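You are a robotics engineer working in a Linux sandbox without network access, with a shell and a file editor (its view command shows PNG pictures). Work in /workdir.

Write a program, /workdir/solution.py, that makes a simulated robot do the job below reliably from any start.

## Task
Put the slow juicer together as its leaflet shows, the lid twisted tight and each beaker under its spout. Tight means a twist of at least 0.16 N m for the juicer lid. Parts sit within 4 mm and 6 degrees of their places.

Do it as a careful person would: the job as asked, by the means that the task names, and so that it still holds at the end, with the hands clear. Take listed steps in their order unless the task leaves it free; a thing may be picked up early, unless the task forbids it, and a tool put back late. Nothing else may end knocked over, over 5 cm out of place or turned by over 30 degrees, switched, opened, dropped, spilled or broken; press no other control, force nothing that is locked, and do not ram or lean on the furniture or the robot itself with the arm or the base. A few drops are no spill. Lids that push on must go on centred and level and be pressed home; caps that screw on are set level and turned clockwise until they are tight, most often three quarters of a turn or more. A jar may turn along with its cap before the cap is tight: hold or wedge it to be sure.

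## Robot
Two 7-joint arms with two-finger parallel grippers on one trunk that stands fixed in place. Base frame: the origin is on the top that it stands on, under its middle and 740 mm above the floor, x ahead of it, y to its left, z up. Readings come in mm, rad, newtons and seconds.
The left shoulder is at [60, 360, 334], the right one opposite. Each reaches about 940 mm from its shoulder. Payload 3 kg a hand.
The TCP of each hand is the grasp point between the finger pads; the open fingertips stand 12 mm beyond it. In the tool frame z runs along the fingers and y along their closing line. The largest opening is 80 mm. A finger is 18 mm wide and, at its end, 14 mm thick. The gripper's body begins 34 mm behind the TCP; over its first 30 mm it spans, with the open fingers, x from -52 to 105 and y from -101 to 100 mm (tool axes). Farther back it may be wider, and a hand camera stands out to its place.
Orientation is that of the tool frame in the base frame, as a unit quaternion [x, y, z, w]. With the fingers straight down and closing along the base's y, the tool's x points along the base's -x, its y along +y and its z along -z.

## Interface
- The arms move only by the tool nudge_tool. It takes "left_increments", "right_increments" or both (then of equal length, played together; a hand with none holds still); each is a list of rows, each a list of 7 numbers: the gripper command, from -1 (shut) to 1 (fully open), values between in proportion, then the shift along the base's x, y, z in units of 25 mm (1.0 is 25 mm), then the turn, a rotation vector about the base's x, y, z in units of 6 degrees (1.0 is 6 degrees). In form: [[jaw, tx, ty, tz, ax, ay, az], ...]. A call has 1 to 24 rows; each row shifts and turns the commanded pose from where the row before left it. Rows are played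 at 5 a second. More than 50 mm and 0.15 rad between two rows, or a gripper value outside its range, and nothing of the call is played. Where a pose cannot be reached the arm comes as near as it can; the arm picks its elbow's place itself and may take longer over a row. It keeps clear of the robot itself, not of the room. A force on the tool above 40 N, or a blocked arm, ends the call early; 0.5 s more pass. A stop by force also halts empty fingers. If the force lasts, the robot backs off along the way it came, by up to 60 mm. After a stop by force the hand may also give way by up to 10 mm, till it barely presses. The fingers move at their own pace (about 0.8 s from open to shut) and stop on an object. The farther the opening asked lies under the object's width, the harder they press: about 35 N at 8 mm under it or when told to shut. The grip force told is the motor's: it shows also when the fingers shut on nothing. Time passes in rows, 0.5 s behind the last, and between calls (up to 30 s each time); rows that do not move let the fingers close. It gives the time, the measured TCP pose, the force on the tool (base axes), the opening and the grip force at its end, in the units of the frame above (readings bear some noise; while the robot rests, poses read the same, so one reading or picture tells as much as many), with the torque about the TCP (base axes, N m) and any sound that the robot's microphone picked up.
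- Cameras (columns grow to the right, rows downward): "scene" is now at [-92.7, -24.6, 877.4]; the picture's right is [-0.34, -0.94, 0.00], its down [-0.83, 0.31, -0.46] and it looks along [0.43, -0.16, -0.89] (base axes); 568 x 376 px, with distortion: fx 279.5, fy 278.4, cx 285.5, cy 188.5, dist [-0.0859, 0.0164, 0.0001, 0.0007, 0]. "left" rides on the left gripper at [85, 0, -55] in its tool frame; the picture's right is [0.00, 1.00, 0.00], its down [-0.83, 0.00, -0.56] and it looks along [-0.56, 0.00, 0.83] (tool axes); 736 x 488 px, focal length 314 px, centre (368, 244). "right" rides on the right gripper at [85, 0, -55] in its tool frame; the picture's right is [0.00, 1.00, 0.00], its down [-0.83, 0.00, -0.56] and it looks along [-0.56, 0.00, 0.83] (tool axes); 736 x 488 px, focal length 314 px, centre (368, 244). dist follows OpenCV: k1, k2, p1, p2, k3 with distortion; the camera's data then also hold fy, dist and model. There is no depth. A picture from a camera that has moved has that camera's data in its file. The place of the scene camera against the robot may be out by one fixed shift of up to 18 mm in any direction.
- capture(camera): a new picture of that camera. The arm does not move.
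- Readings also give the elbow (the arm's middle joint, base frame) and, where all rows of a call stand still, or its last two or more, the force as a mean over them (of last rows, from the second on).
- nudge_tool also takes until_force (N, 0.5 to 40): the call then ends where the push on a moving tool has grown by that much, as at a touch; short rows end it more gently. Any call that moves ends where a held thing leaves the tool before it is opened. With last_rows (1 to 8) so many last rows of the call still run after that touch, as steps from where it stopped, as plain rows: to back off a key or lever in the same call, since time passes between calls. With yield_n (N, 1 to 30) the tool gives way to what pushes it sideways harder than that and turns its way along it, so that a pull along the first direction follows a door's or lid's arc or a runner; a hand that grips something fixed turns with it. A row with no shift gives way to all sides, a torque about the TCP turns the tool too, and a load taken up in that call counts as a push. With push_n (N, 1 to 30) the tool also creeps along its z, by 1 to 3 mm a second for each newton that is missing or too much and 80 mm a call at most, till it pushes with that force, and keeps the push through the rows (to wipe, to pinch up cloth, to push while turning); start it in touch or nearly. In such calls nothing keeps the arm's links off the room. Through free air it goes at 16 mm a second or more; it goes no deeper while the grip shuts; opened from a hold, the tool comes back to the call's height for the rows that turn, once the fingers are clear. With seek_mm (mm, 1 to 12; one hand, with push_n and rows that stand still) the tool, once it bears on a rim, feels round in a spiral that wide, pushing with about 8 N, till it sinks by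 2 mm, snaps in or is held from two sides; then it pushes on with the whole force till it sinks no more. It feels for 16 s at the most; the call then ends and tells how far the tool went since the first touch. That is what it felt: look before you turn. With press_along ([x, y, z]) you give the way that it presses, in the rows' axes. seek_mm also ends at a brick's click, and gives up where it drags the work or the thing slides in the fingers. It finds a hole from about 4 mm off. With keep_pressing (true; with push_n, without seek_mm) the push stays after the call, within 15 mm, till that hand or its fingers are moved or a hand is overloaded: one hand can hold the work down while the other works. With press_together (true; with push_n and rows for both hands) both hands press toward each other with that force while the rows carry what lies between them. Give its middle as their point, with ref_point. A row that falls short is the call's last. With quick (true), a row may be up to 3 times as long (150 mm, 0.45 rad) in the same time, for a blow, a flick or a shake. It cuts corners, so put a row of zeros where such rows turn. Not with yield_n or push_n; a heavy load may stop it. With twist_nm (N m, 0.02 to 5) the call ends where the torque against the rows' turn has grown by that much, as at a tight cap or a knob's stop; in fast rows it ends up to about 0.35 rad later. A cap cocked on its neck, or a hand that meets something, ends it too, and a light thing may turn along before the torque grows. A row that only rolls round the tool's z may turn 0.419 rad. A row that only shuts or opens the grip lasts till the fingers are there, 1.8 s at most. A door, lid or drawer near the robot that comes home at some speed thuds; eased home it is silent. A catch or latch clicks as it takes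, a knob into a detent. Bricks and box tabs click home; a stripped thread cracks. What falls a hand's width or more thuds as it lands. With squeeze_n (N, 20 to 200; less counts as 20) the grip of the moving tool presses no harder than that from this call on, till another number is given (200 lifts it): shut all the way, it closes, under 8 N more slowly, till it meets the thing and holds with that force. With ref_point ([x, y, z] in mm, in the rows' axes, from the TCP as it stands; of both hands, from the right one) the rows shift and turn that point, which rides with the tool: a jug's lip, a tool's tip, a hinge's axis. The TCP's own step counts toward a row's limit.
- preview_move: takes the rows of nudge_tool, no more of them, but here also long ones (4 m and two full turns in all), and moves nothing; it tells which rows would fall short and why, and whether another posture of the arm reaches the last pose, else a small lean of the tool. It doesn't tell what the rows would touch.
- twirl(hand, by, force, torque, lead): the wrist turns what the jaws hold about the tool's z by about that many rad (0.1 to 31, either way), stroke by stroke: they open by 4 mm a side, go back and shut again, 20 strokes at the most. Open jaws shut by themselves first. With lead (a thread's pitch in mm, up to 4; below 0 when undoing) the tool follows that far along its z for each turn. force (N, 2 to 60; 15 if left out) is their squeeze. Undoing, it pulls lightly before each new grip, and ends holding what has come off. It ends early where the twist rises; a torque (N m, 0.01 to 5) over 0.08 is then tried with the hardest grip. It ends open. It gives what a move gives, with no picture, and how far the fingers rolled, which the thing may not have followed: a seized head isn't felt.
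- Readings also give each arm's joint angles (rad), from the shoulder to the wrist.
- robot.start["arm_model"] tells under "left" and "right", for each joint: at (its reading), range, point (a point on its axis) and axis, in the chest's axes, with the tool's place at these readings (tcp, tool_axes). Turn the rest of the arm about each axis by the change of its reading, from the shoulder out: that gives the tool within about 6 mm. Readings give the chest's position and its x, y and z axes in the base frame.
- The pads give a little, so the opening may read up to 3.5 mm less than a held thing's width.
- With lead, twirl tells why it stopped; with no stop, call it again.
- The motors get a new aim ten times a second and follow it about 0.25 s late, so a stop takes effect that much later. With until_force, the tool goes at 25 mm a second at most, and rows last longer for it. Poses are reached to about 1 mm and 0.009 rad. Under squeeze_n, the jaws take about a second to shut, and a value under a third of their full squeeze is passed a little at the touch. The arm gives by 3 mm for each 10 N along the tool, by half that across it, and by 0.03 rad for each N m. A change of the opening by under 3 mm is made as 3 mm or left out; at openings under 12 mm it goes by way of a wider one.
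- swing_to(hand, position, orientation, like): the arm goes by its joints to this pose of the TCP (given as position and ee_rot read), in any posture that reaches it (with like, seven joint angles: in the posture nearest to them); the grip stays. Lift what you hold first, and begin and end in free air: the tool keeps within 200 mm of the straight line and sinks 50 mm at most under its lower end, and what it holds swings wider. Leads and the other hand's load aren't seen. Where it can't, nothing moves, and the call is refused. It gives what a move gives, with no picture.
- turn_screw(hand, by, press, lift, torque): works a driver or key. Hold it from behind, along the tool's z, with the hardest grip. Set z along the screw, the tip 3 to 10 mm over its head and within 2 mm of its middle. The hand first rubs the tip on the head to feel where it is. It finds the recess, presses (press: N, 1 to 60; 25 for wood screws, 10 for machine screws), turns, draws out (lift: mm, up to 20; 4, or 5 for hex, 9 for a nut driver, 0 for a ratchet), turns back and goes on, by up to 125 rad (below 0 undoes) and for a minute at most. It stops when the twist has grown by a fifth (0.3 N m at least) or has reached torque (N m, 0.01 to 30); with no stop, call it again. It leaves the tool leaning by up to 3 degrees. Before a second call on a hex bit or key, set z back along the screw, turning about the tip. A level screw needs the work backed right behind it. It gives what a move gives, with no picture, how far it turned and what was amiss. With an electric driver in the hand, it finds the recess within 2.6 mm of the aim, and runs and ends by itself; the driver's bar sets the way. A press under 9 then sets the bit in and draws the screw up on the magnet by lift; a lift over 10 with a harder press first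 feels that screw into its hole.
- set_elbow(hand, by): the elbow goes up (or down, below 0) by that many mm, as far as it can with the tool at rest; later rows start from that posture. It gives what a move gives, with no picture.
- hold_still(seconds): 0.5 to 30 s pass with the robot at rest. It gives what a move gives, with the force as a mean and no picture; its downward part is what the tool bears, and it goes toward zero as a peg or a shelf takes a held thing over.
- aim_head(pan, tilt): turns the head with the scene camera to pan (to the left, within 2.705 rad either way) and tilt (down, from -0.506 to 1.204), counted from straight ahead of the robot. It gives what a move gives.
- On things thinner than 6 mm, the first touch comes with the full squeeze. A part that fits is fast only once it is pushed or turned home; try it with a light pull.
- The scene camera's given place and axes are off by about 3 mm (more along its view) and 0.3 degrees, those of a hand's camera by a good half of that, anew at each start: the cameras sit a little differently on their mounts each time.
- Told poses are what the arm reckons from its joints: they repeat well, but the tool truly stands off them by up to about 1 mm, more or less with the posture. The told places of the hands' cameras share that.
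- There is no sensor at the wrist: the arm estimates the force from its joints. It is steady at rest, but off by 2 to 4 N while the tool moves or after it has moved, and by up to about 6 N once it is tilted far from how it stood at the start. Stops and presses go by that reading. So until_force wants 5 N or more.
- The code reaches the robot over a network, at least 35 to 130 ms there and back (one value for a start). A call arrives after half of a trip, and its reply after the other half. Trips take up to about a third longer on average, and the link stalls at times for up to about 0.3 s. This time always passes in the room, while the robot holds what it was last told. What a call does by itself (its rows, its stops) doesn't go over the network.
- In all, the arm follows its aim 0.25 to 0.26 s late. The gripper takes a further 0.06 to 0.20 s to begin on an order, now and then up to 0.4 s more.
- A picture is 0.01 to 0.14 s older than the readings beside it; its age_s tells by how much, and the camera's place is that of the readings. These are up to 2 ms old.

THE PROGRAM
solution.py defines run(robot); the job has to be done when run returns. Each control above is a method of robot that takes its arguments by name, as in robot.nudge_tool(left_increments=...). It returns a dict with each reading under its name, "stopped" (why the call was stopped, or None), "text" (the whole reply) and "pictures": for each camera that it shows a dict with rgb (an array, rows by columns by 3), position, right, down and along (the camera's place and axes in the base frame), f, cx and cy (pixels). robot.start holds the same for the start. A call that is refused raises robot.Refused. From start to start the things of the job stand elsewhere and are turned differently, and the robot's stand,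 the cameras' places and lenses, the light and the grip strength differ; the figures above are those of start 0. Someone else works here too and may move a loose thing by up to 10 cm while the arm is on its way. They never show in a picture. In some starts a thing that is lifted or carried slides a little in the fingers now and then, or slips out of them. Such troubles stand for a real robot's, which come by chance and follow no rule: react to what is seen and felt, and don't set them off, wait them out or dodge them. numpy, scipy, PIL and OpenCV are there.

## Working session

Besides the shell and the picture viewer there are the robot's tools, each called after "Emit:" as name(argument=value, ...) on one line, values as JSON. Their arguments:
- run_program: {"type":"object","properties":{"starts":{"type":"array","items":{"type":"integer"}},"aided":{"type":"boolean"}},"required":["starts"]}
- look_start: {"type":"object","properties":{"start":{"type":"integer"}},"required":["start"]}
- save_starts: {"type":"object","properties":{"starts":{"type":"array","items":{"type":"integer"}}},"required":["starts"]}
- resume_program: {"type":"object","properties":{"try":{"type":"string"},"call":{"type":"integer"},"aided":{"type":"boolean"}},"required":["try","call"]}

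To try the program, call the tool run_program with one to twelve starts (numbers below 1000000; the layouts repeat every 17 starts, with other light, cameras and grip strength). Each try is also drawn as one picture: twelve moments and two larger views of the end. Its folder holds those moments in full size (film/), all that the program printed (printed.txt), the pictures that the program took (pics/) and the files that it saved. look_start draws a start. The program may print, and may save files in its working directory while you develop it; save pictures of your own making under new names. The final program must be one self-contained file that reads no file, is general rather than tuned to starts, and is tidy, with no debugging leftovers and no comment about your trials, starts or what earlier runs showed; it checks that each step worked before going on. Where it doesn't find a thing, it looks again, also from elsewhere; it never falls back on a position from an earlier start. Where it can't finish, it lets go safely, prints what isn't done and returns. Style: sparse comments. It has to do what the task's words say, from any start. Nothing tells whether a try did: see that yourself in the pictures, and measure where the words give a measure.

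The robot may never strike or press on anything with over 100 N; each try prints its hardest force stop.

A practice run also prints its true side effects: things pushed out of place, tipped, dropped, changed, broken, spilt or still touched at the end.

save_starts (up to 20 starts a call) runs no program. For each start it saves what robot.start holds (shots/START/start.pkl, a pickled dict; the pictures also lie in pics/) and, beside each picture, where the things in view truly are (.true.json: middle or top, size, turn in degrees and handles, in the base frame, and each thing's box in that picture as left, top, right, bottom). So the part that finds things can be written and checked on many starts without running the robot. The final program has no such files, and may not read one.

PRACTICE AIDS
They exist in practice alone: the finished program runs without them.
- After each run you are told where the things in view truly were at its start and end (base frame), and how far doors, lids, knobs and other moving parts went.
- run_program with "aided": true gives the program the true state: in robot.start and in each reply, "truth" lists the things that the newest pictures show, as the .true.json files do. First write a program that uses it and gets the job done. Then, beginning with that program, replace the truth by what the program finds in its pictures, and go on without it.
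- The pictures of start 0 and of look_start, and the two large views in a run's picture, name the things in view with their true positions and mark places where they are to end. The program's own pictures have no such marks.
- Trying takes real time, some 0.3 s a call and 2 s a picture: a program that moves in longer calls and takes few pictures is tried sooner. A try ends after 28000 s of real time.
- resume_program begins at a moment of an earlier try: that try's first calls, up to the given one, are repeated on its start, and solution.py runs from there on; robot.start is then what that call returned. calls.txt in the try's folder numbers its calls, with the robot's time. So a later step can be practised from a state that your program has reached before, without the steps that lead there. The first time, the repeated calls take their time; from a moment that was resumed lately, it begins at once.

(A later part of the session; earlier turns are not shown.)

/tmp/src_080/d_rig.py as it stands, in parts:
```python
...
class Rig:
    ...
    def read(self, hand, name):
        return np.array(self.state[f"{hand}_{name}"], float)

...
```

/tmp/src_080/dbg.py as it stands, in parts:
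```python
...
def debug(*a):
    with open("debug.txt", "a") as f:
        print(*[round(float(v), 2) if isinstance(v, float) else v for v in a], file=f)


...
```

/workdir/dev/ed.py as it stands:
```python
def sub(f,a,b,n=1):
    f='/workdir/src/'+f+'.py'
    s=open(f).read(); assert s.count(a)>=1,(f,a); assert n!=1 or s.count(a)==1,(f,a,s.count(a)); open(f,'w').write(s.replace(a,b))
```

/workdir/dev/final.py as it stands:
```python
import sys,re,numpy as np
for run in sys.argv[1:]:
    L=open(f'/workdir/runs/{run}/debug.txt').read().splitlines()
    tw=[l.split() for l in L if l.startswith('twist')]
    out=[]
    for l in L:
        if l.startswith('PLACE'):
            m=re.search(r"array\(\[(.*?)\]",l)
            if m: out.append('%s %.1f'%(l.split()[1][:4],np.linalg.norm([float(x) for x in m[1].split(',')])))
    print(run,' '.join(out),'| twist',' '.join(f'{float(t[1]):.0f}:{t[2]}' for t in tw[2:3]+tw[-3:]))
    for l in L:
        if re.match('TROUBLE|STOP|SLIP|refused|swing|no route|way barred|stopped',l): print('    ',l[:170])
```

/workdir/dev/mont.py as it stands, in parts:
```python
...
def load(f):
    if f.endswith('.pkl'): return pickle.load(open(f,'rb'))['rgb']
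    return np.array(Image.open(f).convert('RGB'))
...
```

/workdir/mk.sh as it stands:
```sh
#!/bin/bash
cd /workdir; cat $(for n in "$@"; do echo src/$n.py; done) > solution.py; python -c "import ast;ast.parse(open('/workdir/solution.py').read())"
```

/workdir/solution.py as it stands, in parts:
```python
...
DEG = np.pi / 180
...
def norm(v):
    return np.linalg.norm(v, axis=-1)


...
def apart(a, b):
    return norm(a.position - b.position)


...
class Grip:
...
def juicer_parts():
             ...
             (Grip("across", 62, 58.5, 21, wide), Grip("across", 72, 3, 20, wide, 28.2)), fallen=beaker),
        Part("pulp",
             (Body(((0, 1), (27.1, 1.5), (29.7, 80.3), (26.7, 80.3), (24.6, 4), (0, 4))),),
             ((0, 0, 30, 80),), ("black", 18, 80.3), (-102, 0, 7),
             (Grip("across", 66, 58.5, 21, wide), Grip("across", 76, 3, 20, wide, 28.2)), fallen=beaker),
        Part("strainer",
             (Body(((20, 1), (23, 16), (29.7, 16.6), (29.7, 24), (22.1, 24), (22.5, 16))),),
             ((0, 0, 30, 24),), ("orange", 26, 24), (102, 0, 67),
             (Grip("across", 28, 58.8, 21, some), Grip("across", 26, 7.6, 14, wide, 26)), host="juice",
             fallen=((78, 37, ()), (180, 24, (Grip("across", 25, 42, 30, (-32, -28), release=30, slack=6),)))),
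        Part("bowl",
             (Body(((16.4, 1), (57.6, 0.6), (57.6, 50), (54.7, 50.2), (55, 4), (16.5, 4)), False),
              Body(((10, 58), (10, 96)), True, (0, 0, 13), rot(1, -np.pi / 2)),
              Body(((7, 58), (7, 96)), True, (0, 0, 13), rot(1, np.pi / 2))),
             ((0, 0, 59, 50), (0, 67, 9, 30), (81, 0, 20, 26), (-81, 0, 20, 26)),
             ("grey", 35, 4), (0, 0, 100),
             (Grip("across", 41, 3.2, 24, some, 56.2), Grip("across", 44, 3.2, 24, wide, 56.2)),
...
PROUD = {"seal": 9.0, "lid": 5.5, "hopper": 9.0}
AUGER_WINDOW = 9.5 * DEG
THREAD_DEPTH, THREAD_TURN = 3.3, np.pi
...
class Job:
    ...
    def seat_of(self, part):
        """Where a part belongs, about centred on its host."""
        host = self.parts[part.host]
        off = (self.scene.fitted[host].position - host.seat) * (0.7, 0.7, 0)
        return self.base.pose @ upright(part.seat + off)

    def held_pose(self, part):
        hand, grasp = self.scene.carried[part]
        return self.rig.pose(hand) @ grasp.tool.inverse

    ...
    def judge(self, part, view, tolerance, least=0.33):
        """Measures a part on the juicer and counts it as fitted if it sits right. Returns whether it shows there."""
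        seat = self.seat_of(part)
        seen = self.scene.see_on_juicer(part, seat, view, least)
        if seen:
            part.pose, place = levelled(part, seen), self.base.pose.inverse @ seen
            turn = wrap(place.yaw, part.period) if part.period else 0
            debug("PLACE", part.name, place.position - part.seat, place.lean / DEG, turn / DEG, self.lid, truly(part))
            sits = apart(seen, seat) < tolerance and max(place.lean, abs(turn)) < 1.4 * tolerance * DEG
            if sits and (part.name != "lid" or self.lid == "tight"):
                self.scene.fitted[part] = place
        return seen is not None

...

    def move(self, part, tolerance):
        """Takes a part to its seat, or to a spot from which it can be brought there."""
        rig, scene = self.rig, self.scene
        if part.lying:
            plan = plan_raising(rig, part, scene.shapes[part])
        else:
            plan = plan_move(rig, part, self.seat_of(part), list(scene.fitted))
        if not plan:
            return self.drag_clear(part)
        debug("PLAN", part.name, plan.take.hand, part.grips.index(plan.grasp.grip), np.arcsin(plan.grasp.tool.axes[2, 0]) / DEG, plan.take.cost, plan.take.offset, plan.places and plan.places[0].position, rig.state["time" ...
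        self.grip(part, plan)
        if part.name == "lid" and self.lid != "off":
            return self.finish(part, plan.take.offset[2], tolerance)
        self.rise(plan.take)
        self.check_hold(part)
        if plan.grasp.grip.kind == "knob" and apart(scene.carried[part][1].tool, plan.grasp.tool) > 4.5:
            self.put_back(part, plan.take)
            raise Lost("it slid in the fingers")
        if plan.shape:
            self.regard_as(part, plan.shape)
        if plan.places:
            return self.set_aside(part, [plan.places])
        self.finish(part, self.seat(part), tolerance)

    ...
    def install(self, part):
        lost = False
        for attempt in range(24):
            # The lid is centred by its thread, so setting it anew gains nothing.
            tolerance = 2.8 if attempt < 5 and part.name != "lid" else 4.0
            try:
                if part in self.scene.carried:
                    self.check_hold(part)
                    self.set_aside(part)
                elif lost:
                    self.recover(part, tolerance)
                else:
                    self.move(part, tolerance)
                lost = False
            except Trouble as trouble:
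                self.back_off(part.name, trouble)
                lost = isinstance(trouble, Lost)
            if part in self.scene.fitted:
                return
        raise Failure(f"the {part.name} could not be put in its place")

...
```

View /workdir/runs/081_start73/film.png

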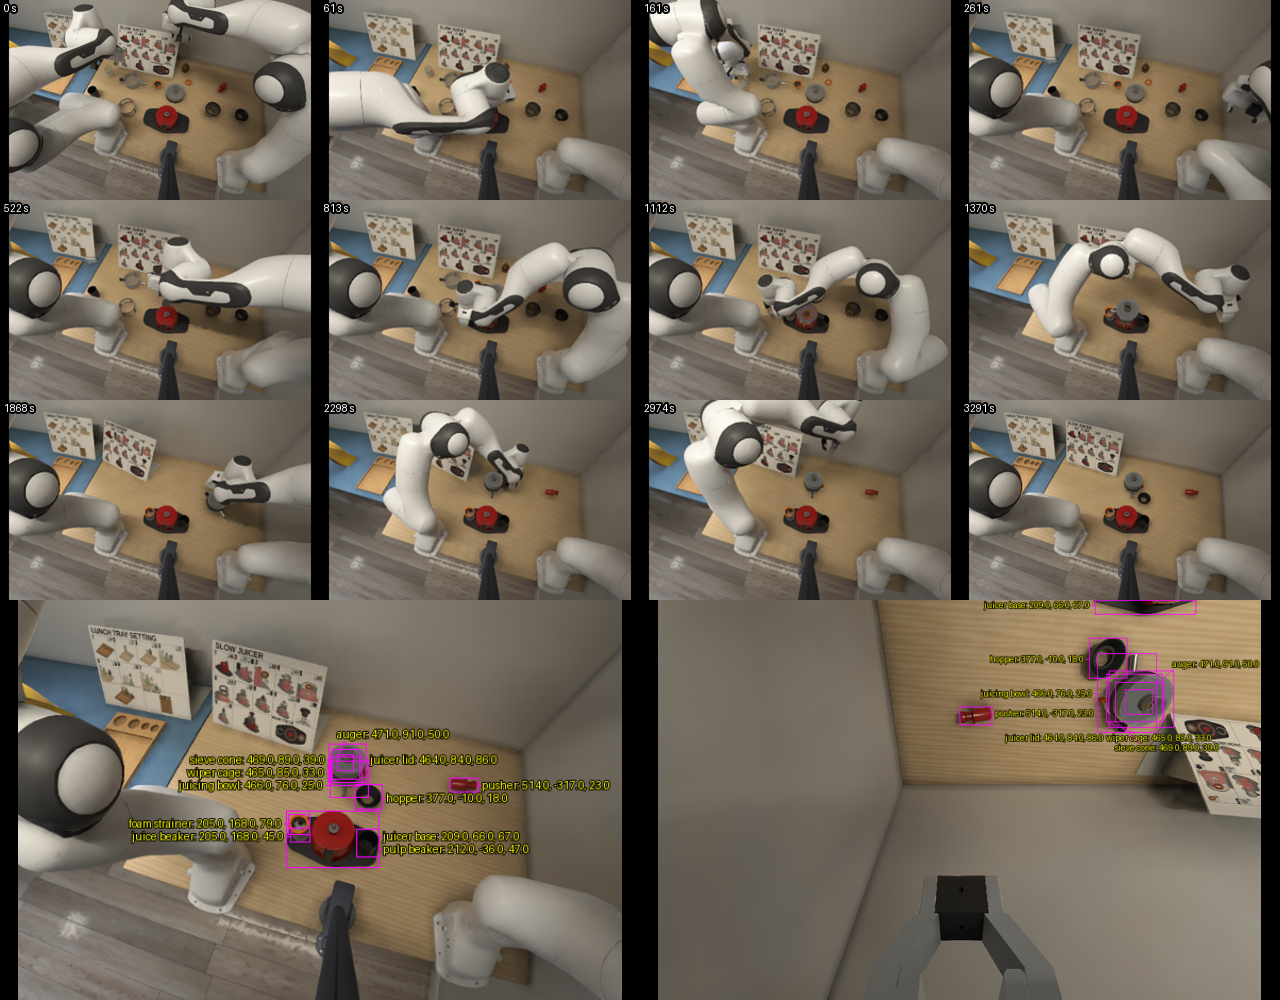

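```bash
cd /workdir && sed -n 224,268p runs/081_start73/debug.txt | cut -c1-150; for f in runs/05[5]_*/debug.txt runs/06[0-9]_*/debug.txt; do grep -H "PLACE hopper" $f | cut -c6-130; done | head -30; grep -n "hopper" src/* | cut -c1-150
```

```text
PLAN hopper left 0 15.0 1.44 [  0.   0. 140.] None 1343.4
  134 spot hopper err [ 0.7 -0.1  0. ] 0.65
  135 spot hopper err [ 0.7 -0.3  0. ] 0.59
  136 stands hopper err [ 0.7 -0.4  0. ] 0.63
closed inside 8.8 9.7 0.1
  137 hold hopper err [ 0.7  0.1 -0.2] 0.58 [-0.   0.9 -0.2]
  138 hold hopper err [0.5 0.9 0.1] tilt 1 0.48 [-0.1  1.2  0.4]
  138 stays base err [-0.4  0.9  0. ] yaw 0.08 0.58 0.33 True
  139 hold hopper err [ 0.4 -0.   0.1] tilt 2 lean 0.35 0.45 [ 0.4 -0.6  0. ]
  139 stays base err [-0.3  0.8  0. ] yaw -0.0 0.61 0.34 True
lowered hopper [ 0.1 -0.3 16.2] [-0.9 -1.5  2.2]
lowered hopper [-1.1 -1.2 16.1] [-0.1  0.   0.4]
lowered hopper [ 1.1  0.5 15.9] [-0.1 -0.3  0.8]
lowered hopper [-1.3  0.9 16.2] [0.3 0.2 1.1]
lowered hopper [ 1.  -1.9  5.2] [-0.1  0.6  1.5]
  140 stays base err [-0.2  0.9  0. ] yaw -0.05 0.46 0.29 True
  140 seated hopper err [0.5 1.4 0. ] 0.68
PLACE hopper [ 2.4 -0.8 -0. ] 0.0 0.0 tight ('truly', array([ 2. , -0.1,  0. ]), 30.0)
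TROUBLE hopper it does not sit right
PLAN hopper right 0 0.0 0.5 [ 0.  0. 70.] [390.  -6.   0.] 1425.8
  141 seated hopper err [-0.7  0.1  0. ] 0.62
  142 seated hopper err [-0.7  0.2  0. ] 0.61
  143 stands hopper err [-0.5  0.   0. ] 0.57
closed inside 8.8 7.6 0.0
  144 hold hopper err [-0.2  0.2  0. ] 0.56 [ 0.3  0.1 -0.4]
  145 hold hopper err [-1.  -0.2 -0.6] 0.53 [-0.8  0.3 -0.4]
put down hopper 115.52
  146 hold hopper err [-0.7  0.2 -0.2] 0.55 [ 0.3 -0.1  0.6]
put down hopper 115.14
  147 hold hopper err [-0.1 -0.1  0. ] lean 0.29 0.54 [ 0.1 -0.6 -0.2]
put down hopper 115.85
  148 hold hopper err [ 0.1 -0.1  0.1] 0.55 [-0.4 -0.2  0.2]
put down hopper 115.94
  149 hold hopper err [-0.4 -0.5  0.3] 0.59 [-0.2 -0.1 -0.5]
put down hopper 116.16
  150 hold hopper err [-0.8 -0.  -0.4] 0.54 [0.1 0.1 0.1]
put down hopper 115.46
  151 hold hopper err [-0.4 -0.2  0.2] 0.59 [-0.1 -0.6 -0.2]
put down hopper 115.51
  152 hold hopper err [-0.6 -0.7 -0.3] 0.62 [-0.7  0.1  0.6]
put down hopper 116.0
  153 hold hopper err [-0.3 -0.2 -0.3] 0.54 [ 0.3  0.9 -0.1]
put down hopper 116.99
TROUBLE hopper there is no place to put it down
  154 hold hopper err [-0.4 -0.2  0.2] lean 0.32 0.54 [-0.3 -0.3 -0.2]
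055_start36/debug.txt:PLACE hopper [-1.1 -0.2 -0. ] 0.0 0.0 tight ('truly', array([0., 0., 0.]), 50.0)
055_start37/debug.txt:PLACE hopper [-1.2  1.4 -0. ] 0.0 0.0 tight ('truly', array([-0.2,  2. ,  0. ]), 65.0)
055_start38/debug.txt:PLACE hopper [-0.5  0.1 -0. ] 0.0 0.0 tight ('truly', array([-2. , -0.2,  0. ]), 102.0)
055_start39/debug.txt:PLACE hopper [-0.2  0.7 -0. ] 0.0 0.0 tight ('truly', array([0., 1., 0.]), -1.0)
055_start40/debug.txt:PLACE hopper [-1.8  0.8 -0. ] 0.0 0.0 tight ('truly', array([-1. ,  0.1,  0. ]), -164.0)
055_start41/debug.txt:PLACE hopper [ 0.4 -0.3 -0. ] 0.0 0.0 tight ('truly', array([-1., -1.,  0.]), 9.0)
060_start42/debug.txt:PLACE hopper [-0.8  0.4 -0. ] 0.0 0.0 tight ('truly', array([-1.,  1.,  0.]), 165.0)
060_start43/debug.txt:PLACE hopper [-0.9  0.9 -0. ] 0.0 0.0 tight ('truly', array([-1.,  1.,  0.]), 151.0)
060_start44/debug.txt:PLACE hopper [-0.4 -0.9 -0. ] 0.0 0.0 tight ('truly', array([ 0., -2.,  0.]), -47.0)
060_start46/debug.txt:PLACE hopper [-1.2 -0.3 -0. ] 0.0 0.0 tight ('truly', array([-1. , -0.1,  0. ]), -73.0)
060_start47/debug.txt:PLACE hopper [-1.2  0.7 -0. ] 0.0 0.0 tight ('truly', array([-0.,  1.,  0.]), 180.0)
060_start48/debug.txt:PLACE hopper [-0.4  1.8 -0. ] 0.0 0.0 tight ('truly', array([-1.,  2.,  0.]), 105.0)
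060_start49/debug.txt:PLACE hopper [-0.5  1.1 -0. ] 0.0 0.0 tight ('truly', array([-1.3,  1.8,  0. ]), -152.0)
063_start45/debug.txt:PLACE hopper [ 0.1  0.4 -0. ] 0.0 0.0 tight ('truly', array([0., 0., 0.]), 134.0)
063_start50/debug.txt:PLACE hopper [-1.4 -0.3 -0. ] 0.0 0.0 tight ('truly', array([-2. , -0.1,  0. ]), 57.0)
063_start51/debug.txt:PLACE hopper [ 0.3 -1.1 -0. ] 0.0 0.0 tight ('truly', array([ 0., -1.,  0.]), -161.0)
063_start52/debug.txt:PLACE hopper [-1.2  1.  -0. ] 0.0 0.0 tight ('truly', array([-2. ,  0.1,  0. ]), -174.0)
063_start53/debug.txt:PLACE hopper [ 0.1  0.3 -0. ] 0.0 0.0 tight ('truly', array([-0.9,  1.1,  0. ]), -177.0)
063_start54/debug.txt:PLACE hopper [-0.5  0.5 -0. ] 0.0 0.0 tight ('truly', array([-0.1,  1. ,  0. ]), 53.0)
063_start56/debug.txt:PLACE hopper [ 1.8 -0.8 -0. ] 0.0 0.0 tight ('truly', array([ 2. , -0.1,  0. ]), 29.0)
063_start57/debug.txt:PLACE hopper [-1.2  0.3 -0. ] 0.0 0.0 tight ('truly', array([0., 0., 0.]), -165.0)
063_start58/debug.txt:PLACE hopper [-1.3  0.3 -0. ] 0.0 0.0 tight ('truly', array([-1., -0.,  0.]), -22.0)
068_start59/debug.txt:PLACE hopper [-0.6  1.5 -0. ] 0.0 0.0 tight ('truly', array([0., 2., 0.]), 165.0)
068_start68/debug.txt:PLACE hopper [ 0.  -0.3 -0. ] 0.0 0.0 tight ('truly', array([0., 1., 0.]), 109.0)
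src/b_parts.py:148:        Part("hopper",
src/dbg.py:5:NAMES={'juice beaker':'juice','pulp beaker':'pulp','foam strainer':'strainer','juicing bowl':'bowl','shaft seal':'seal','wiper cage':'cag
src/i_job.py:7:# How high over its seat a held part may stay: the squashed seal, the lid till turned, the hopper on the fingertips.
src/i_job.py:8:PROUD = {"seal": 9.0, "lid": 5.5, "hopper": 9.0}
src/i_job.py:452:        doubtful = [self.parts[name] for name in ("pulp", "strainer", "lid", "hopper", "pusher")]
src/x_drag.py:22:    angle = {'strainer': R.choice([70, 85]), 'hopper': R.choice([35, 45, 55]), 'sieve': R.choice([45, 55])}.get(part.name, 70)
src/x_drag.py:23:    rig.glide(hand, Pose(at_height(tool.position, R.uniform(110, 190) if part.name in ('strainer', 'hopper', 'sieve') else 90), tool.
src/x_lib.py:2:NAMES={'juice beaker':'juice','pulp beaker':'pulp','foam strainer':'strainer','juicing bowl':'bowl','shaft seal':'seal','wiper cage':'c
src/x_lib.py:29:COAX = ('base','bowl','seal','cage','sieve','auger','lid','hopper','pusher')
src/x_mech.py:2:NAMES={'juice beaker':'juice','pulp beaker':'pulp','foam strainer':'strainer','juicing bowl':'bowl','shaft seal':'seal','wiper cage':'
src/x_mech.py:29:COAX = ('base','bowl','seal','cage','sieve','auger','lid','hopper','pusher')
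src/x_topple.py:22:    angle = {'strainer': R.choice([70, 85]), 'hopper': R.choice([35, 45, 55]), 'sieve': R.choice([45, 55])}.get(part.name, 70)
src/x_topple.py:23:    rig.glide(hand, Pose(at_height(tool.position, R.uniform(110, 190) if part.name in ('strainer', 'hopper', 'sieve') else 90), too
```

```bash
cd /workdir && cat > dev/t_hop.py <<'EOF'
import glob,re,pickle,numpy as np,sys
part,host,limit=sys.argv[1],sys.argv[2],float(sys.argv[3])
def vec(s): return np.array([float(x) for x in s.replace(',',' ').split()])
rows=[]
for f in sorted(glob.glob('/workdir/runs/05[5]_*/debug.txt')+glob.glob('/workdir/runs/0[6-9][0-9]_*/debug.txt')):
    T=open(f).read()
    if 'PLACE '+part not in T: continue
    with open(f.replace('debug.txt','looks.pkl'),'rb') as g:
        yaw=None
        while yaw is None:
            for t in pickle.load(g)['truth'] or []:
                if t['name']=='juicer base': yaw=np.radians(t['yaw'])
    R=np.array([[np.cos(yaw),np.sin(yaw)],[-np.sin(yaw),np.cos(yaw)]])
    lid=vec(re.findall(r'PLACE %s \[(.*?)\]'%host,T)[-1])[:2]
    T=T[:T.index('PLACE '+part)]
    L=[vec(m) for m in re.findall(r'lowered %s \[(.*?)\]'%part,T)]
    s=''
    for v in L:
        p=0.7*lid+R@v[:2]; rows.append((*p,*(p-lid),v[2]<limit,len(L)))
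        s+=' (%.1f,%.1f)%s'%(*p,'+' if v[2]<limit else 'x')
    if len(L)>1: print(f.split('/')[-2],'host',lid,s)
r=np.array(rows)
for name,m in (('ok first',(r[:,4]>0)&(r[:,5]==1)),('ok later',(r[:,4]>0)&(r[:,5]>1)),('fail',r[:,4]==0)):
    print(name,m.sum(),'abs',r[m,:2].mean(0).round(2),r[m,:2].std(0).round(2),'rel',r[m,2:4].mean(0).round(2),r[m,2:4].std(0).round(2))
EOF
python dev/t_hop.py hopper lid 9; python dev/t_hop.py lid bowl 5.5
```

```text
055_start38 host [-0.7  0.2]  (-1.4,-0.4)x (-2.6,-0.4)x (1.4,1.6)x (-1.5,1.1)x (-0.6,-1.0)+
055_start39 host [-1.6 -0. ]  (-1.4,0.5)x (-1.7,0.9)x (-1.4,-1.6)+
055_start40 host [-0.9  0.8]  (-0.1,0.3)x (0.5,1.4)x (-2.0,0.1)x (1.3,-0.1)x (-1.8,1.9)x (-0.6,0.7)x (0.6,1.8)x (-1.7,-0.5)x (0.2,-0.5)x (-1.6,2.5)x (-0.0,0.4)x (0.3,2.0)x (-1.8,-0.7)x (0.5,-0.8)x (-0.9,1.2)+
060_start43 host [-1.   0.8]  (-0.8,0.3)x (-1.9,2.1)x (1.2,-0.9)x (1.1,1.1)x (-1.5,-0.1)x (-0.9,1.3)+
060_start49 host [-0.8  0.8]  (-0.1,1.6)x (-2.0,1.5)x (0.4,-0.4)x (-0.6,1.8)x (-2.3,-0.4)x (-0.7,1.0)+
063_start54 host [-1.5 -0.3]  (-1.6,0.0)x (-0.9,-1.7)+
068_start59 host [-1.4  0.6]  (-1.7,0.1)x (-2.5,-0.1)x (0.2,0.5)x (-1.0,1.9)x (-0.9,-0.9)x (-1.1,0.7)+
081_start73 host [-0.9 -0.2]  (-0.9,-0.2)x (-1.8,1.0)x (-0.2,-1.3)x (0.3,1.1)x (-2.6,-1.1)+
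ok first 17 abs [-0.94 -0.1 ] [0.4  0.47] rel [ 0.38 -0.12] [0.21 0.42]
ok later 8 abs [-1.13 -0.14] [0.59 1.22] rel [-0.03 -0.48] [0.64 0.81]
fail 40 abs [-0.75  0.51] [1.13 1.  ] rel [ 0.24 -0.03] [1.11 1.02]
055_start36 host [-1.  -1.1]  (-0.2,-0.9)x (-1.4,-0.5)+
055_start38 host [-0.1 -0.3]  (-0.8,-0.7)x (-1.0,-1.7)x (2.5,0.5)x (-0.4,1.2)x (0.7,-1.6)x (-0.4,-0.3)+
055_start40 host [0.2 0.6]  (1.0,0.1)x (-1.3,1.2)x (1.5,-0.5)x (1.3,1.8)x (-2.1,0.3)x (0.2,1.3)x (0.4,1.4)+
060_start46 host [-0.8 -0.4]  (-0.2,0.9)x (-1.5,-0.4)x (0.7,0.8)x (-1.0,1.3)+
060_start47 host [-0.  0.]  (1.1,-0.2)x (-0.2,1.9)x (-0.1,-2.0)x (1.3,0.4)x (-2.6,0.1)x (0.9,0.1)+
060_start49 host [0.1 0.1]  (0.5,0.5)x (0.1,-1.0)x (-0.4,2.3)+
063_start52 host [-0.4  0.7]  (-0.4,1.1)x (0.4,-0.6)+
063_start57 host [-0.6  0.3]  (-0.7,-0.2)x (-1.2,0.5)x (1.4,-1.1)x (0.6,1.6)+
068_start68 host [0.4 1.1]  (0.4,0.9)x (-1.6,0.3)x (1.8,1.4)x (-0.5,2.3)x (1.0,-0.2)x (-0.4,1.3)x (-0.8,0.5)+
ok first 16 abs [-0.47  0.04] [0.58 0.44] rel [-0.18  0.03] [0.52 0.68]
ok later 9 abs [-0.18  0.64] [0.75 1.  ] rel [0.07 0.52] [0.74 1.07]
fail 32 abs [0.01 0.25] [1.17 1.06] rel [ 0.08 -0.01] [1.19 0.96]
```

```bash
cd /workdir && cat b.sh; python - <<'EOF'
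exec(open('/workdir/dev/ed.py').read())
sub('i_job', '''            sits = apart(seen, seat) < tolerance and max(place.lean, abs(turn)) < 1.4 * tolerance * DEG
''', '''            off = min(apart(seen, seat), norm(place.position - part.seat))
            sits = off < tolerance and max(place.lean, abs(turn)) < 1.4 * tolerance * DEG
''')
sub('i_job', '''            # The lid is centred by its thread, so setting it anew gains nothing.
            tolerance = 2.8 if attempt < 5 and part.name != "lid" else 4.0''', '''            tolerance = 2.8 if attempt < 5 and part.name not in CLOSE_FITTING else 4.0''')
sub('i_job', '''AUGER_WINDOW =''', '''# These are centred by their fit, so setting them anew gains little.
CLOSE_FITTING = ("lid", "hopper")
AUGER_WINDOW =''')
sub('i_job', '''        if part.name == "lid" and self.lid != "off":
            return self.finish''', '''        if self.tied_down(part):
            return self.finish''')
sub('i_job', '''    def move(self, part, tolerance):''', '''    def tied_down(self, part):
        """Whether lifting would take the bowl along: a lid on its thread, or a hopper gripped with the lid's neck."""
        if part.name == "hopper":
            return apart(self.held_pose(part), self.seat_of(part)) < 9
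        return part.name == "lid" and self.lid != "off"

    def move(self, part, tolerance):''')
sub('b_parts', '''Grip("across", 28, 58.8, 21, some)''', '''Grip("across", 29.5, 58.8, 21, some)''')
EOF
cat > src/x_regrip.py <<'EOF'


_judge = Job.judge
_done = set()


def _strict(self, part, view, tolerance, least=0.33):
    if part.name not in _done:
        _done.add(part.name)
        tolerance = 0.0
    return _judge(self, part, view, tolerance, least)


Job.judge = _strict
EOF
./final.sh && ./b.sh x_regrip && tail -20 solution.py
```

```text
#!/bin/bash
cd /workdir; ./mk.sh a_head dbg b_parts c_kin d_rig e_plan f_see g_find h_scene i_job "$@" && python -m pyflakes solution.py 2>/dev/null; OMP_NUM_THREADS=1 python -c "
exec(open('/workdir/solution.py').read()); P=juicer_parts(); print([(p.name,p.host) for p in P.values() if p.host!='base'] and 'built')"
2174 lines
built
        missing = [part.name for part in self.parts.values() if part not in self.scene.fitted or part in doubtful]
        print("not in place: " + ", ".join(missing) if missing else "the juicer is assembled")


def run(robot):
    Job(robot).run()


_judge = Job.judge
_done = set()


def _strict(self, part, view, tolerance, least=0.33):
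    if part.name not in _done:
        _done.add(part.name)
        tolerance = 0.0
    return _judge(self, part, view, tolerance, least)


Job.judge = _strict
```

Emit:
run_program(starts=[5,8,11], aided=true)

```text
start 5: the program ran to its end; ended at 1911 s after 1288 calls; force stops 1, the hardest at 40 N; side effects: none; picture: runs/082_start5/film.png
truly, at the start (base frame, mm): juicer base middle [209.0, 66.0, 67.0], turned 92.0 degrees; juice beaker middle [445.0, 549.0, 38.0], turned 173.0 degrees; foam strainer middle [443.0, 188.0, 12.0], turned 83.0 degrees; pulp beaker middle [256.0, 574.0, 40.0], turned 10.0 degrees; shaft seal middle [527.0, -16.0, 5.0], turned 169.0 degrees; wiper cage middle [220.0, 322.0, 29.0], turned -96.0 degrees; pusher middle [518.0, -246.0, 41.0], turned -9.0 degrees; sieve cone middle [334.0, -194.0, 35.0], turned -108.0 degrees; auger middle [625.0, 29.0, 37.0], turned 108.0 degrees; juicing bowl middle [432.0, 367.0, 25.0], turned -86.0 degrees; hopper middle [356.0, -384.0, 18.0], turned -98.0 degrees; juicer lid middle [402.0, 54.0, 46.0], turned -170.0 degrees; juicer leaflet middle [624.0, 312.0, 133.0], turned -90.0 degrees
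truly, at the end (base frame, mm): juicer base middle [209.0, 66.0, 67.0], turned 92.0 degrees; juice beaker middle [204.0, 169.0, 45.0], turned -152.0 degrees; foam strainer middle [205.0, 169.0, 79.0], turned 102.0 degrees; pulp beaker middle [213.0, -35.0, 47.0], turned -136.0 degrees; shaft seal middle [208.0, 67.0, 109.0], turned -128.0 degrees; wiper cage middle [208.0, 66.0, 133.0], turned -88.0 degrees; pusher middle [208.0, 65.0, 231.0], turned 177.0 degrees; sieve cone middle [208.0, 66.0, 139.0], turned 46.0 degrees; auger middle [209.0, 66.0, 151.0], turned -148.0 degrees; juicing bowl middle [200.0, 65.0, 125.0], turned 91.0 degrees; hopper middle [208.0, 66.0, 234.0], turned 83.0 degrees; juicer lid middle [208.0, 66.0, 186.0], turned 87.0 degrees
juice: it does not sit right
pulp: it does not sit right
strainer: it does not sit right
bowl: it does not sit right
bowl: it has been moved
bowl: it has been moved
bowl: it does not sit right
bowl: it has been moved
seal: it does not sit right
seal: the hand was stopped on its way down
cage: it does not sit right
sieve: it does not sit right
auger: it does not sit right
lid: it does not sit right
hopper: it does not sit right
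pusher: it does not sit right
pusher: it has been moved
the juicer is assembled

start 8: the program ran to its end; ended at 1718 s after 1237 calls; force stops 0; side effects: none; picture: runs/082_start8/film.png
truly, at the start (base frame, mm): juicer base middle [372.0, -85.0, 67.0], turned -90.0 degrees; juice beaker middle [378.0, 430.0, 38.0], turned -124.0 degrees; foam strainer middle [225.0, 379.0, 12.0], turned 19.0 degrees; pulp beaker middle [477.0, 399.0, 40.0], turned 5.0 degrees; shaft seal middle [295.0, 119.0, 5.0], turned -79.0 degrees; wiper cage middle [169.0, 231.0, 29.0], turned -32.0 degrees; pusher middle [198.0, -272.0, 41.0], turned -98.0 degrees; sieve cone middle [172.0, -59.0, 35.0], turned -123.0 degrees; auger middle [259.0, -431.0, 37.0], turned -180.0 degrees; juicing bowl middle [421.0, 196.0, 25.0], turned -87.0 degrees; hopper middle [501.0, -437.0, 18.0], turned -21.0 degrees; juicer lid middle [565.0, -260.0, 46.0], turned -151.0 degrees; juicer leaflet middle [636.0, 185.0, 133.0], turned -90.0 degrees
truly, at the end (base frame, mm): juicer base middle [372.0, -85.0, 67.0], turned -90.0 degrees; juice beaker middle [373.0, -187.0, 45.0], turned -35.0 degrees; foam strainer middle [374.0, -188.0, 79.0], turned 179.0 degrees; pulp beaker middle [371.0, 18.0, 47.0], turned -140.0 degrees; shaft seal middle [372.0, -86.0, 109.0], turned -109.0 degrees; wiper cage middle [370.0, -85.0, 133.0], turned -89.0 degrees; pusher middle [372.0, -84.0, 231.0], turned 8.0 degrees; sieve cone middle [370.0, -85.0, 139.0], turned 178.0 degrees; auger middle [372.0, -85.0, 151.0], turned 151.0 degrees; juicing bowl middle [379.0, -85.0, 125.0], turned -90.0 degrees; hopper middle [372.0, -85.0, 234.0], turned 1.0 degrees; juicer lid middle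 [371.0, -85.0, 186.0], turned 88.0 degrees
juice: it does not sit right
pulp: it has been moved
pulp: it does not sit right
pulp: it slipped out of the fingers
strainer: it does not sit right
bowl: it does not sit right
seal: it does not sit right
seal: the hand was stopped on its way down
cage: it does not sit right
sieve: it does not sit right
auger: it does not sit right
lid: it does not sit right
hopper: it does not sit right
pusher: it does not sit right
the juicer is assembled

start 11: the program ran to its end; ended at 1789 s after 1247 calls; force stops 1, the hardest at 40 N; side effects: none; picture: runs/082_start11/film.png
truly, at the start (base frame, mm): juicer base middle [269.0, -146.0, 67.0], turned 173.0 degrees; juice beaker middle [318.0, 35.0, 38.0], turned -176.0 degrees; foam strainer middle [296.0, 242.0, 12.0], turned 62.0 degrees; pulp beaker middle [372.0, 353.0, 40.0], turned 58.0 degrees; shaft seal middle [99.0, 243.0, 5.0], turned -14.0 degrees; wiper cage middle [156.0, 62.0, 29.0], turned 57.0 degrees; pusher middle [384.0, -555.0, 41.0], turned -22.0 degrees; sieve cone middle [235.0, -340.0, 35.0], turned 108.0 degrees; auger middle [277.0, -498.0, 37.0], turned -153.0 degrees; juicing bowl middle [440.0, 90.0, 25.0], turned -90.0 degrees; hopper middle [368.0, -696.0, 18.0], turned 172.0 degrees; juicer lid middle [585.0, -401.0, 46.0], turned 68.0 degrees; juicer leaflet middle [630.0, 10.0, 133.0], turned -89.0 degrees
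truly, at the end (base frame, mm): juicer base middle [269.0, -146.0, 67.0], turned 173.0 degrees; juice beaker middle [168.0, -133.0, 45.0], turned 81.0 degrees; foam strainer middle [168.0, -134.0, 79.0], turned 71.0 degrees; pulp beaker middle [371.0, -157.0, 47.0], turned 76.0 degrees; wiper cage middle [269.0, -146.0, 133.0], turned -6.0 degrees; pusher middle [270.0, -146.0, 231.0], turned 9.0 degrees; sieve cone middle [269.0, -146.0, 139.0], turned 170.0 degrees; auger middle [268.0, -146.0, 151.0], turned 115.0 degrees; juicing bowl middle [269.0, -154.0, 125.0], turned 172.0 degrees; hopper middle [270.0, -145.0, 234.0], turned -44.0 degrees; juicer lid middle [269.0, -146.0, 186.0], turned 75.0 degrees
juice: it does not sit right
pulp: it slipped out of the fingers
pulp: it does not sit right
strainer: it has been moved
strainer: it does not sit right
strainer: the hand was stopped on its way down
bowl: it does not sit right
bowl: it slipped out of the fingers
seal: it does not sit right
seal: the hand was stopped on its way down
cage: it does not sit right
sieve: it does not sit right
auger: it does not sit right
lid: it does not sit right
hopper: it does not sit right
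pusher: it does not sit right
the juicer is assembled
```

```bash
cd /workdir; ls; python dev/final.py 082_start5 082_start11 2>&1 | head -80
```

```text
b.sh
dev
final.sh
mk.sh
pics
runs
shots
solution.py
src
start0
tab.py
082_start5 juic 1.8 juic 1.8 pulp 0.4 pulp 1.0 stra 1.2 stra 1.2 bowl 0.8 bowl 1.3 bowl 1.3 seal 1.1 seal 0.5 cage 1.0 cage 0.0 siev 1.0 siev 1.0 auge 0.0 auge 0.0 lid 1.0 lid 1.0 hopp 1.0 hopp 1.0 push 1.0 push 1.4 | twist 60:0.07 180:0.31 188:0.6 196:0.68
     TROUBLE juice it does not sit right
     TROUBLE pulp it does not sit right
     TROUBLE strainer it does not sit right
     TROUBLE bowl it does not sit right
     TROUBLE bowl it has been moved
     TROUBLE bowl it has been moved
     TROUBLE bowl it does not sit right
     TROUBLE bowl it has been moved
     TROUBLE seal it does not sit right
     stopped on the way down [ 0.8  0.4 18.5]
     stopped on the way down [-0.3  0.3 18.4]
     TROUBLE seal the hand was stopped on its way down
     TROUBLE cage it does not sit right
     TROUBLE sieve it does not sit right
     STOP nudge_tool {'until_force': 6.0} [[0.5625, 0.0, 0.0, -0.16, 0.0, 0.0, 0.0]] stopped in row 7 (right hand): the force on the tool passed its limit at 40 N (the reading
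     TROUBLE auger it does not sit right
     TROUBLE lid it does not sit right
     TROUBLE hopper it does not sit right
     TROUBLE pusher it does not sit right
     TROUBLE pusher it has been moved
082_start11 juic 0.6 juic 0.6 pulp 0.6 pulp 1.6 stra 0.5 stra 0.5 bowl 1.4 bowl 1.3 seal 0.5 seal 1.1 cage 0.0 cage 0.0 siev 1.4 siev 0.0 auge 0.0 auge 1.0 lid 1.4 lid 1.4 hopp 1.0 hopp 1.0 push 1.0 push 1.0 | twist 60:0.17 180:0.41 188:0.47 196:0.3
     TROUBLE juice it does not sit right
     STOP nudge_tool {} [[-1.0, 0.0, 0.0, 0.36, 0.0, 0.0, 0.0]] stopped in row 5 (right hand): the held thing left the tool; the commanded pose is now the measured one 255.9
     SLIP pulp 0.0 18.7 [371.9 354.2 139.8] ('truly', array([  60.5, -506.8,   -7. ]), -113.0)
     TROUBLE pulp it slipped out of the fingers
     TROUBLE pulp it does not sit right
     TROUBLE strainer it has been moved
     TROUBLE strainer it does not sit right
     stopped on the way down [ 0.  -0.6  9.1]
     stopped on the way down [-0.1 -0.5  8. ]
     TROUBLE strainer the hand was stopped on its way down
     TROUBLE bowl it does not sit right
     STOP nudge_tool {} [[-1.0, 0.0, 0.0, 0.9499999999999998, 0.0, 0.0, 0.0]] stopped in row 4 (left hand): the held thing left the tool; the commanded pose is now the measure
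     SLIP bowl 0.0 16.1 [328.9 194.5 131. ] ('truly', array([ -62.1, -299.4, -100. ]), -157.0)
     TROUBLE bowl it slipped out of the fingers
     TROUBLE seal it does not sit right
     stopped on the way down [-0.4 -0.8 19.1]
     stopped on the way down [-0.2  0.5 18.8]
     TROUBLE seal the hand was stopped on its way down
     TROUBLE cage it does not sit right
     TROUBLE sieve it does not sit right
     STOP nudge_tool {'until_force': 6.0} [[0.5625, 0.0, 0.0, -0.15680517676666592, 0.0, 0.0, 0.0]] stopped in row 19 (left hand): the force on the tool passed its limit at 40
     TROUBLE auger it does not sit right
     TROUBLE lid it does not sit right
     TROUBLE hopper it does not sit right
     TROUBLE pusher it does not sit right
```

```bash
cd /workdir; cat final.sh; cat b.sh; wc -l src/*; cat dev/ends.py
```

```text
#!/bin/bash
cd /workdir
cat $(for n in a_head b_parts c_kin d_rig e_plan f_see g_find h_scene i_job; do echo src/$n.py; done) | grep -v -E '^\s*(debug|debug_stop|note|note_picture)\(' > solution.py
python - <<'PY'
import ast
s=open('/workdir/solution.py').read(); t=ast.parse(s)
names=[n.id for n in ast.walk(t) if isinstance(n,ast.Name)]+[n.attr for n in ast.walk(t) if isinstance(n,ast.Attribute)]
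for n in ast.walk(t):
    if isinstance(n,(ast.FunctionDef,ast.ClassDef)) and n.name not in names and not n.name.startswith('__') and n.name!='run': print('unused def',n.name)
    if isinstance(n,(ast.Import,ast.ImportFrom)):
        for a in n.names:
            if (a.asname or a.name) not in names: print('unused import',a.name)
    if isinstance(n,ast.FunctionDef):
        st={x.id for x in ast.walk(n) if isinstance(x,ast.Name) and isinstance(x.ctx,ast.Store)}|{a.arg for a in n.args.args}
        ld={x.id for x in ast.walk(n) if isinstance(x,ast.Name) and isinstance(x.ctx,ast.Load)}
        if st-ld-{'_','self'}: print('unused in',n.name,st-ld-{'_','self'})
for n in t.body:
    if isinstance(n,ast.Assign):
        for x in ast.walk(n.targets[0]):
            if isinstance(x,ast.Name) and names.count(x.id)<2: print('unused const',x.id)
for i,l in enumerate(s.split('\n'),1):
    if len(l)>120: print(i,len(l),l)
exec(s); juicer_parts(); print(len(s.split('\n')),'lines')
PY
#!/bin/bash
cd /workdir; ./mk.sh a_head dbg b_parts c_kin d_rig e_plan f_see g_find h_scene i_job "$@" && python -m pyflakes solution.py 2>/dev/null; OMP_NUM_THREADS=1 python -c "
exec(open('/workdir/solution.py').read()); P=juicer_parts(); print([(p.name,p.host) for p in P.values() if p.host!='base'] and 'built')"
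   107 src/a_head.py
   210 src/b_parts.py
   217 src/c_kin.py
   198 src/d_rig.py
    42 src/dbg.py
   273 src/e_plan.py
   315 src/f_see.py
   101 src/g_find.py
   285 src/h_scene.py
   496 src/i_job.py
    95 src/x_drag.py
    37 src/x_drop.py
    93 src/x_lib.py
    98 src/x_mech.py
    20 src/x_probe.py
    14 src/x_regrip.py
    23 src/x_survey.py
    12 src/x_t.py
    78 src/x_topple.py
  2714 total
import re, sys, numpy as np
Z = {"juice beaker":45,"pulp beaker":47,"foam strainer":79,"juicing bowl":125,"shaft seal":109,"wiper cage":133,"sieve cone":139,"auger":151,"juicer lid":186,"hopper":234,"pusher":231}
for line in open(sys.argv[1]):
    if not line.strip(): continue
    start, rest = line.split(":",1)
    T = {m[0].strip():(np.array(eval(m[1])), float(m[2])) for m in re.findall(r"([a-z ]+) middle (\[.*?\]), turned (-?[\d.]+)", rest)}
    b, a = T.pop("juicer base"); a = np.radians(a)
    R = np.array([[np.cos(a), np.sin(a)], [-np.sin(a), np.cos(a)]])
    errs = {}
    for n,(p,t) in T.items():
        loc = R @ (p-b)[:2]
        if n == "juicing bowl":
            tt = np.radians(t) - a
            loc = loc - 7.7*np.array([-np.sin(tt), np.cos(tt)])
        want = {"juice beaker":(102,0),"foam strainer":(102,0),"pulp beaker":(-102,0)}.get(n,(0,0))
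        errs[n] = np.linalg.norm([*(loc-want), p[2]-Z[n]])
    w = max(errs, key=errs.get)
    wrap = lambda x,p: (x+p/2)%p-p/2
    print(start, "n=%d worst %.1f mm (%s)"%(len(errs), errs[w], w), "bowl turn %.0f"%wrap(T["juicing bowl"][1]-np.degrees(a),360), "cage turn %.0f"%wrap(T["wiper cage"][1]-np.degrees(a),180), "lid z", T["juicer lid"][0][2])
```

```bash
cd /workdir; ls runs | tail -8; grep -n -B12 -A6 "passed its limit" runs/082_start5/printed.txt | cut -c1-400; echo ------; grep -n -B12 -A6 "passed its limit" runs/082_start11/printed.txt | cut -c1-400
```

```text
080_start77
080_start78
080_start79
080_start80
081_start73
082_start11
082_start5
082_start8
------
```

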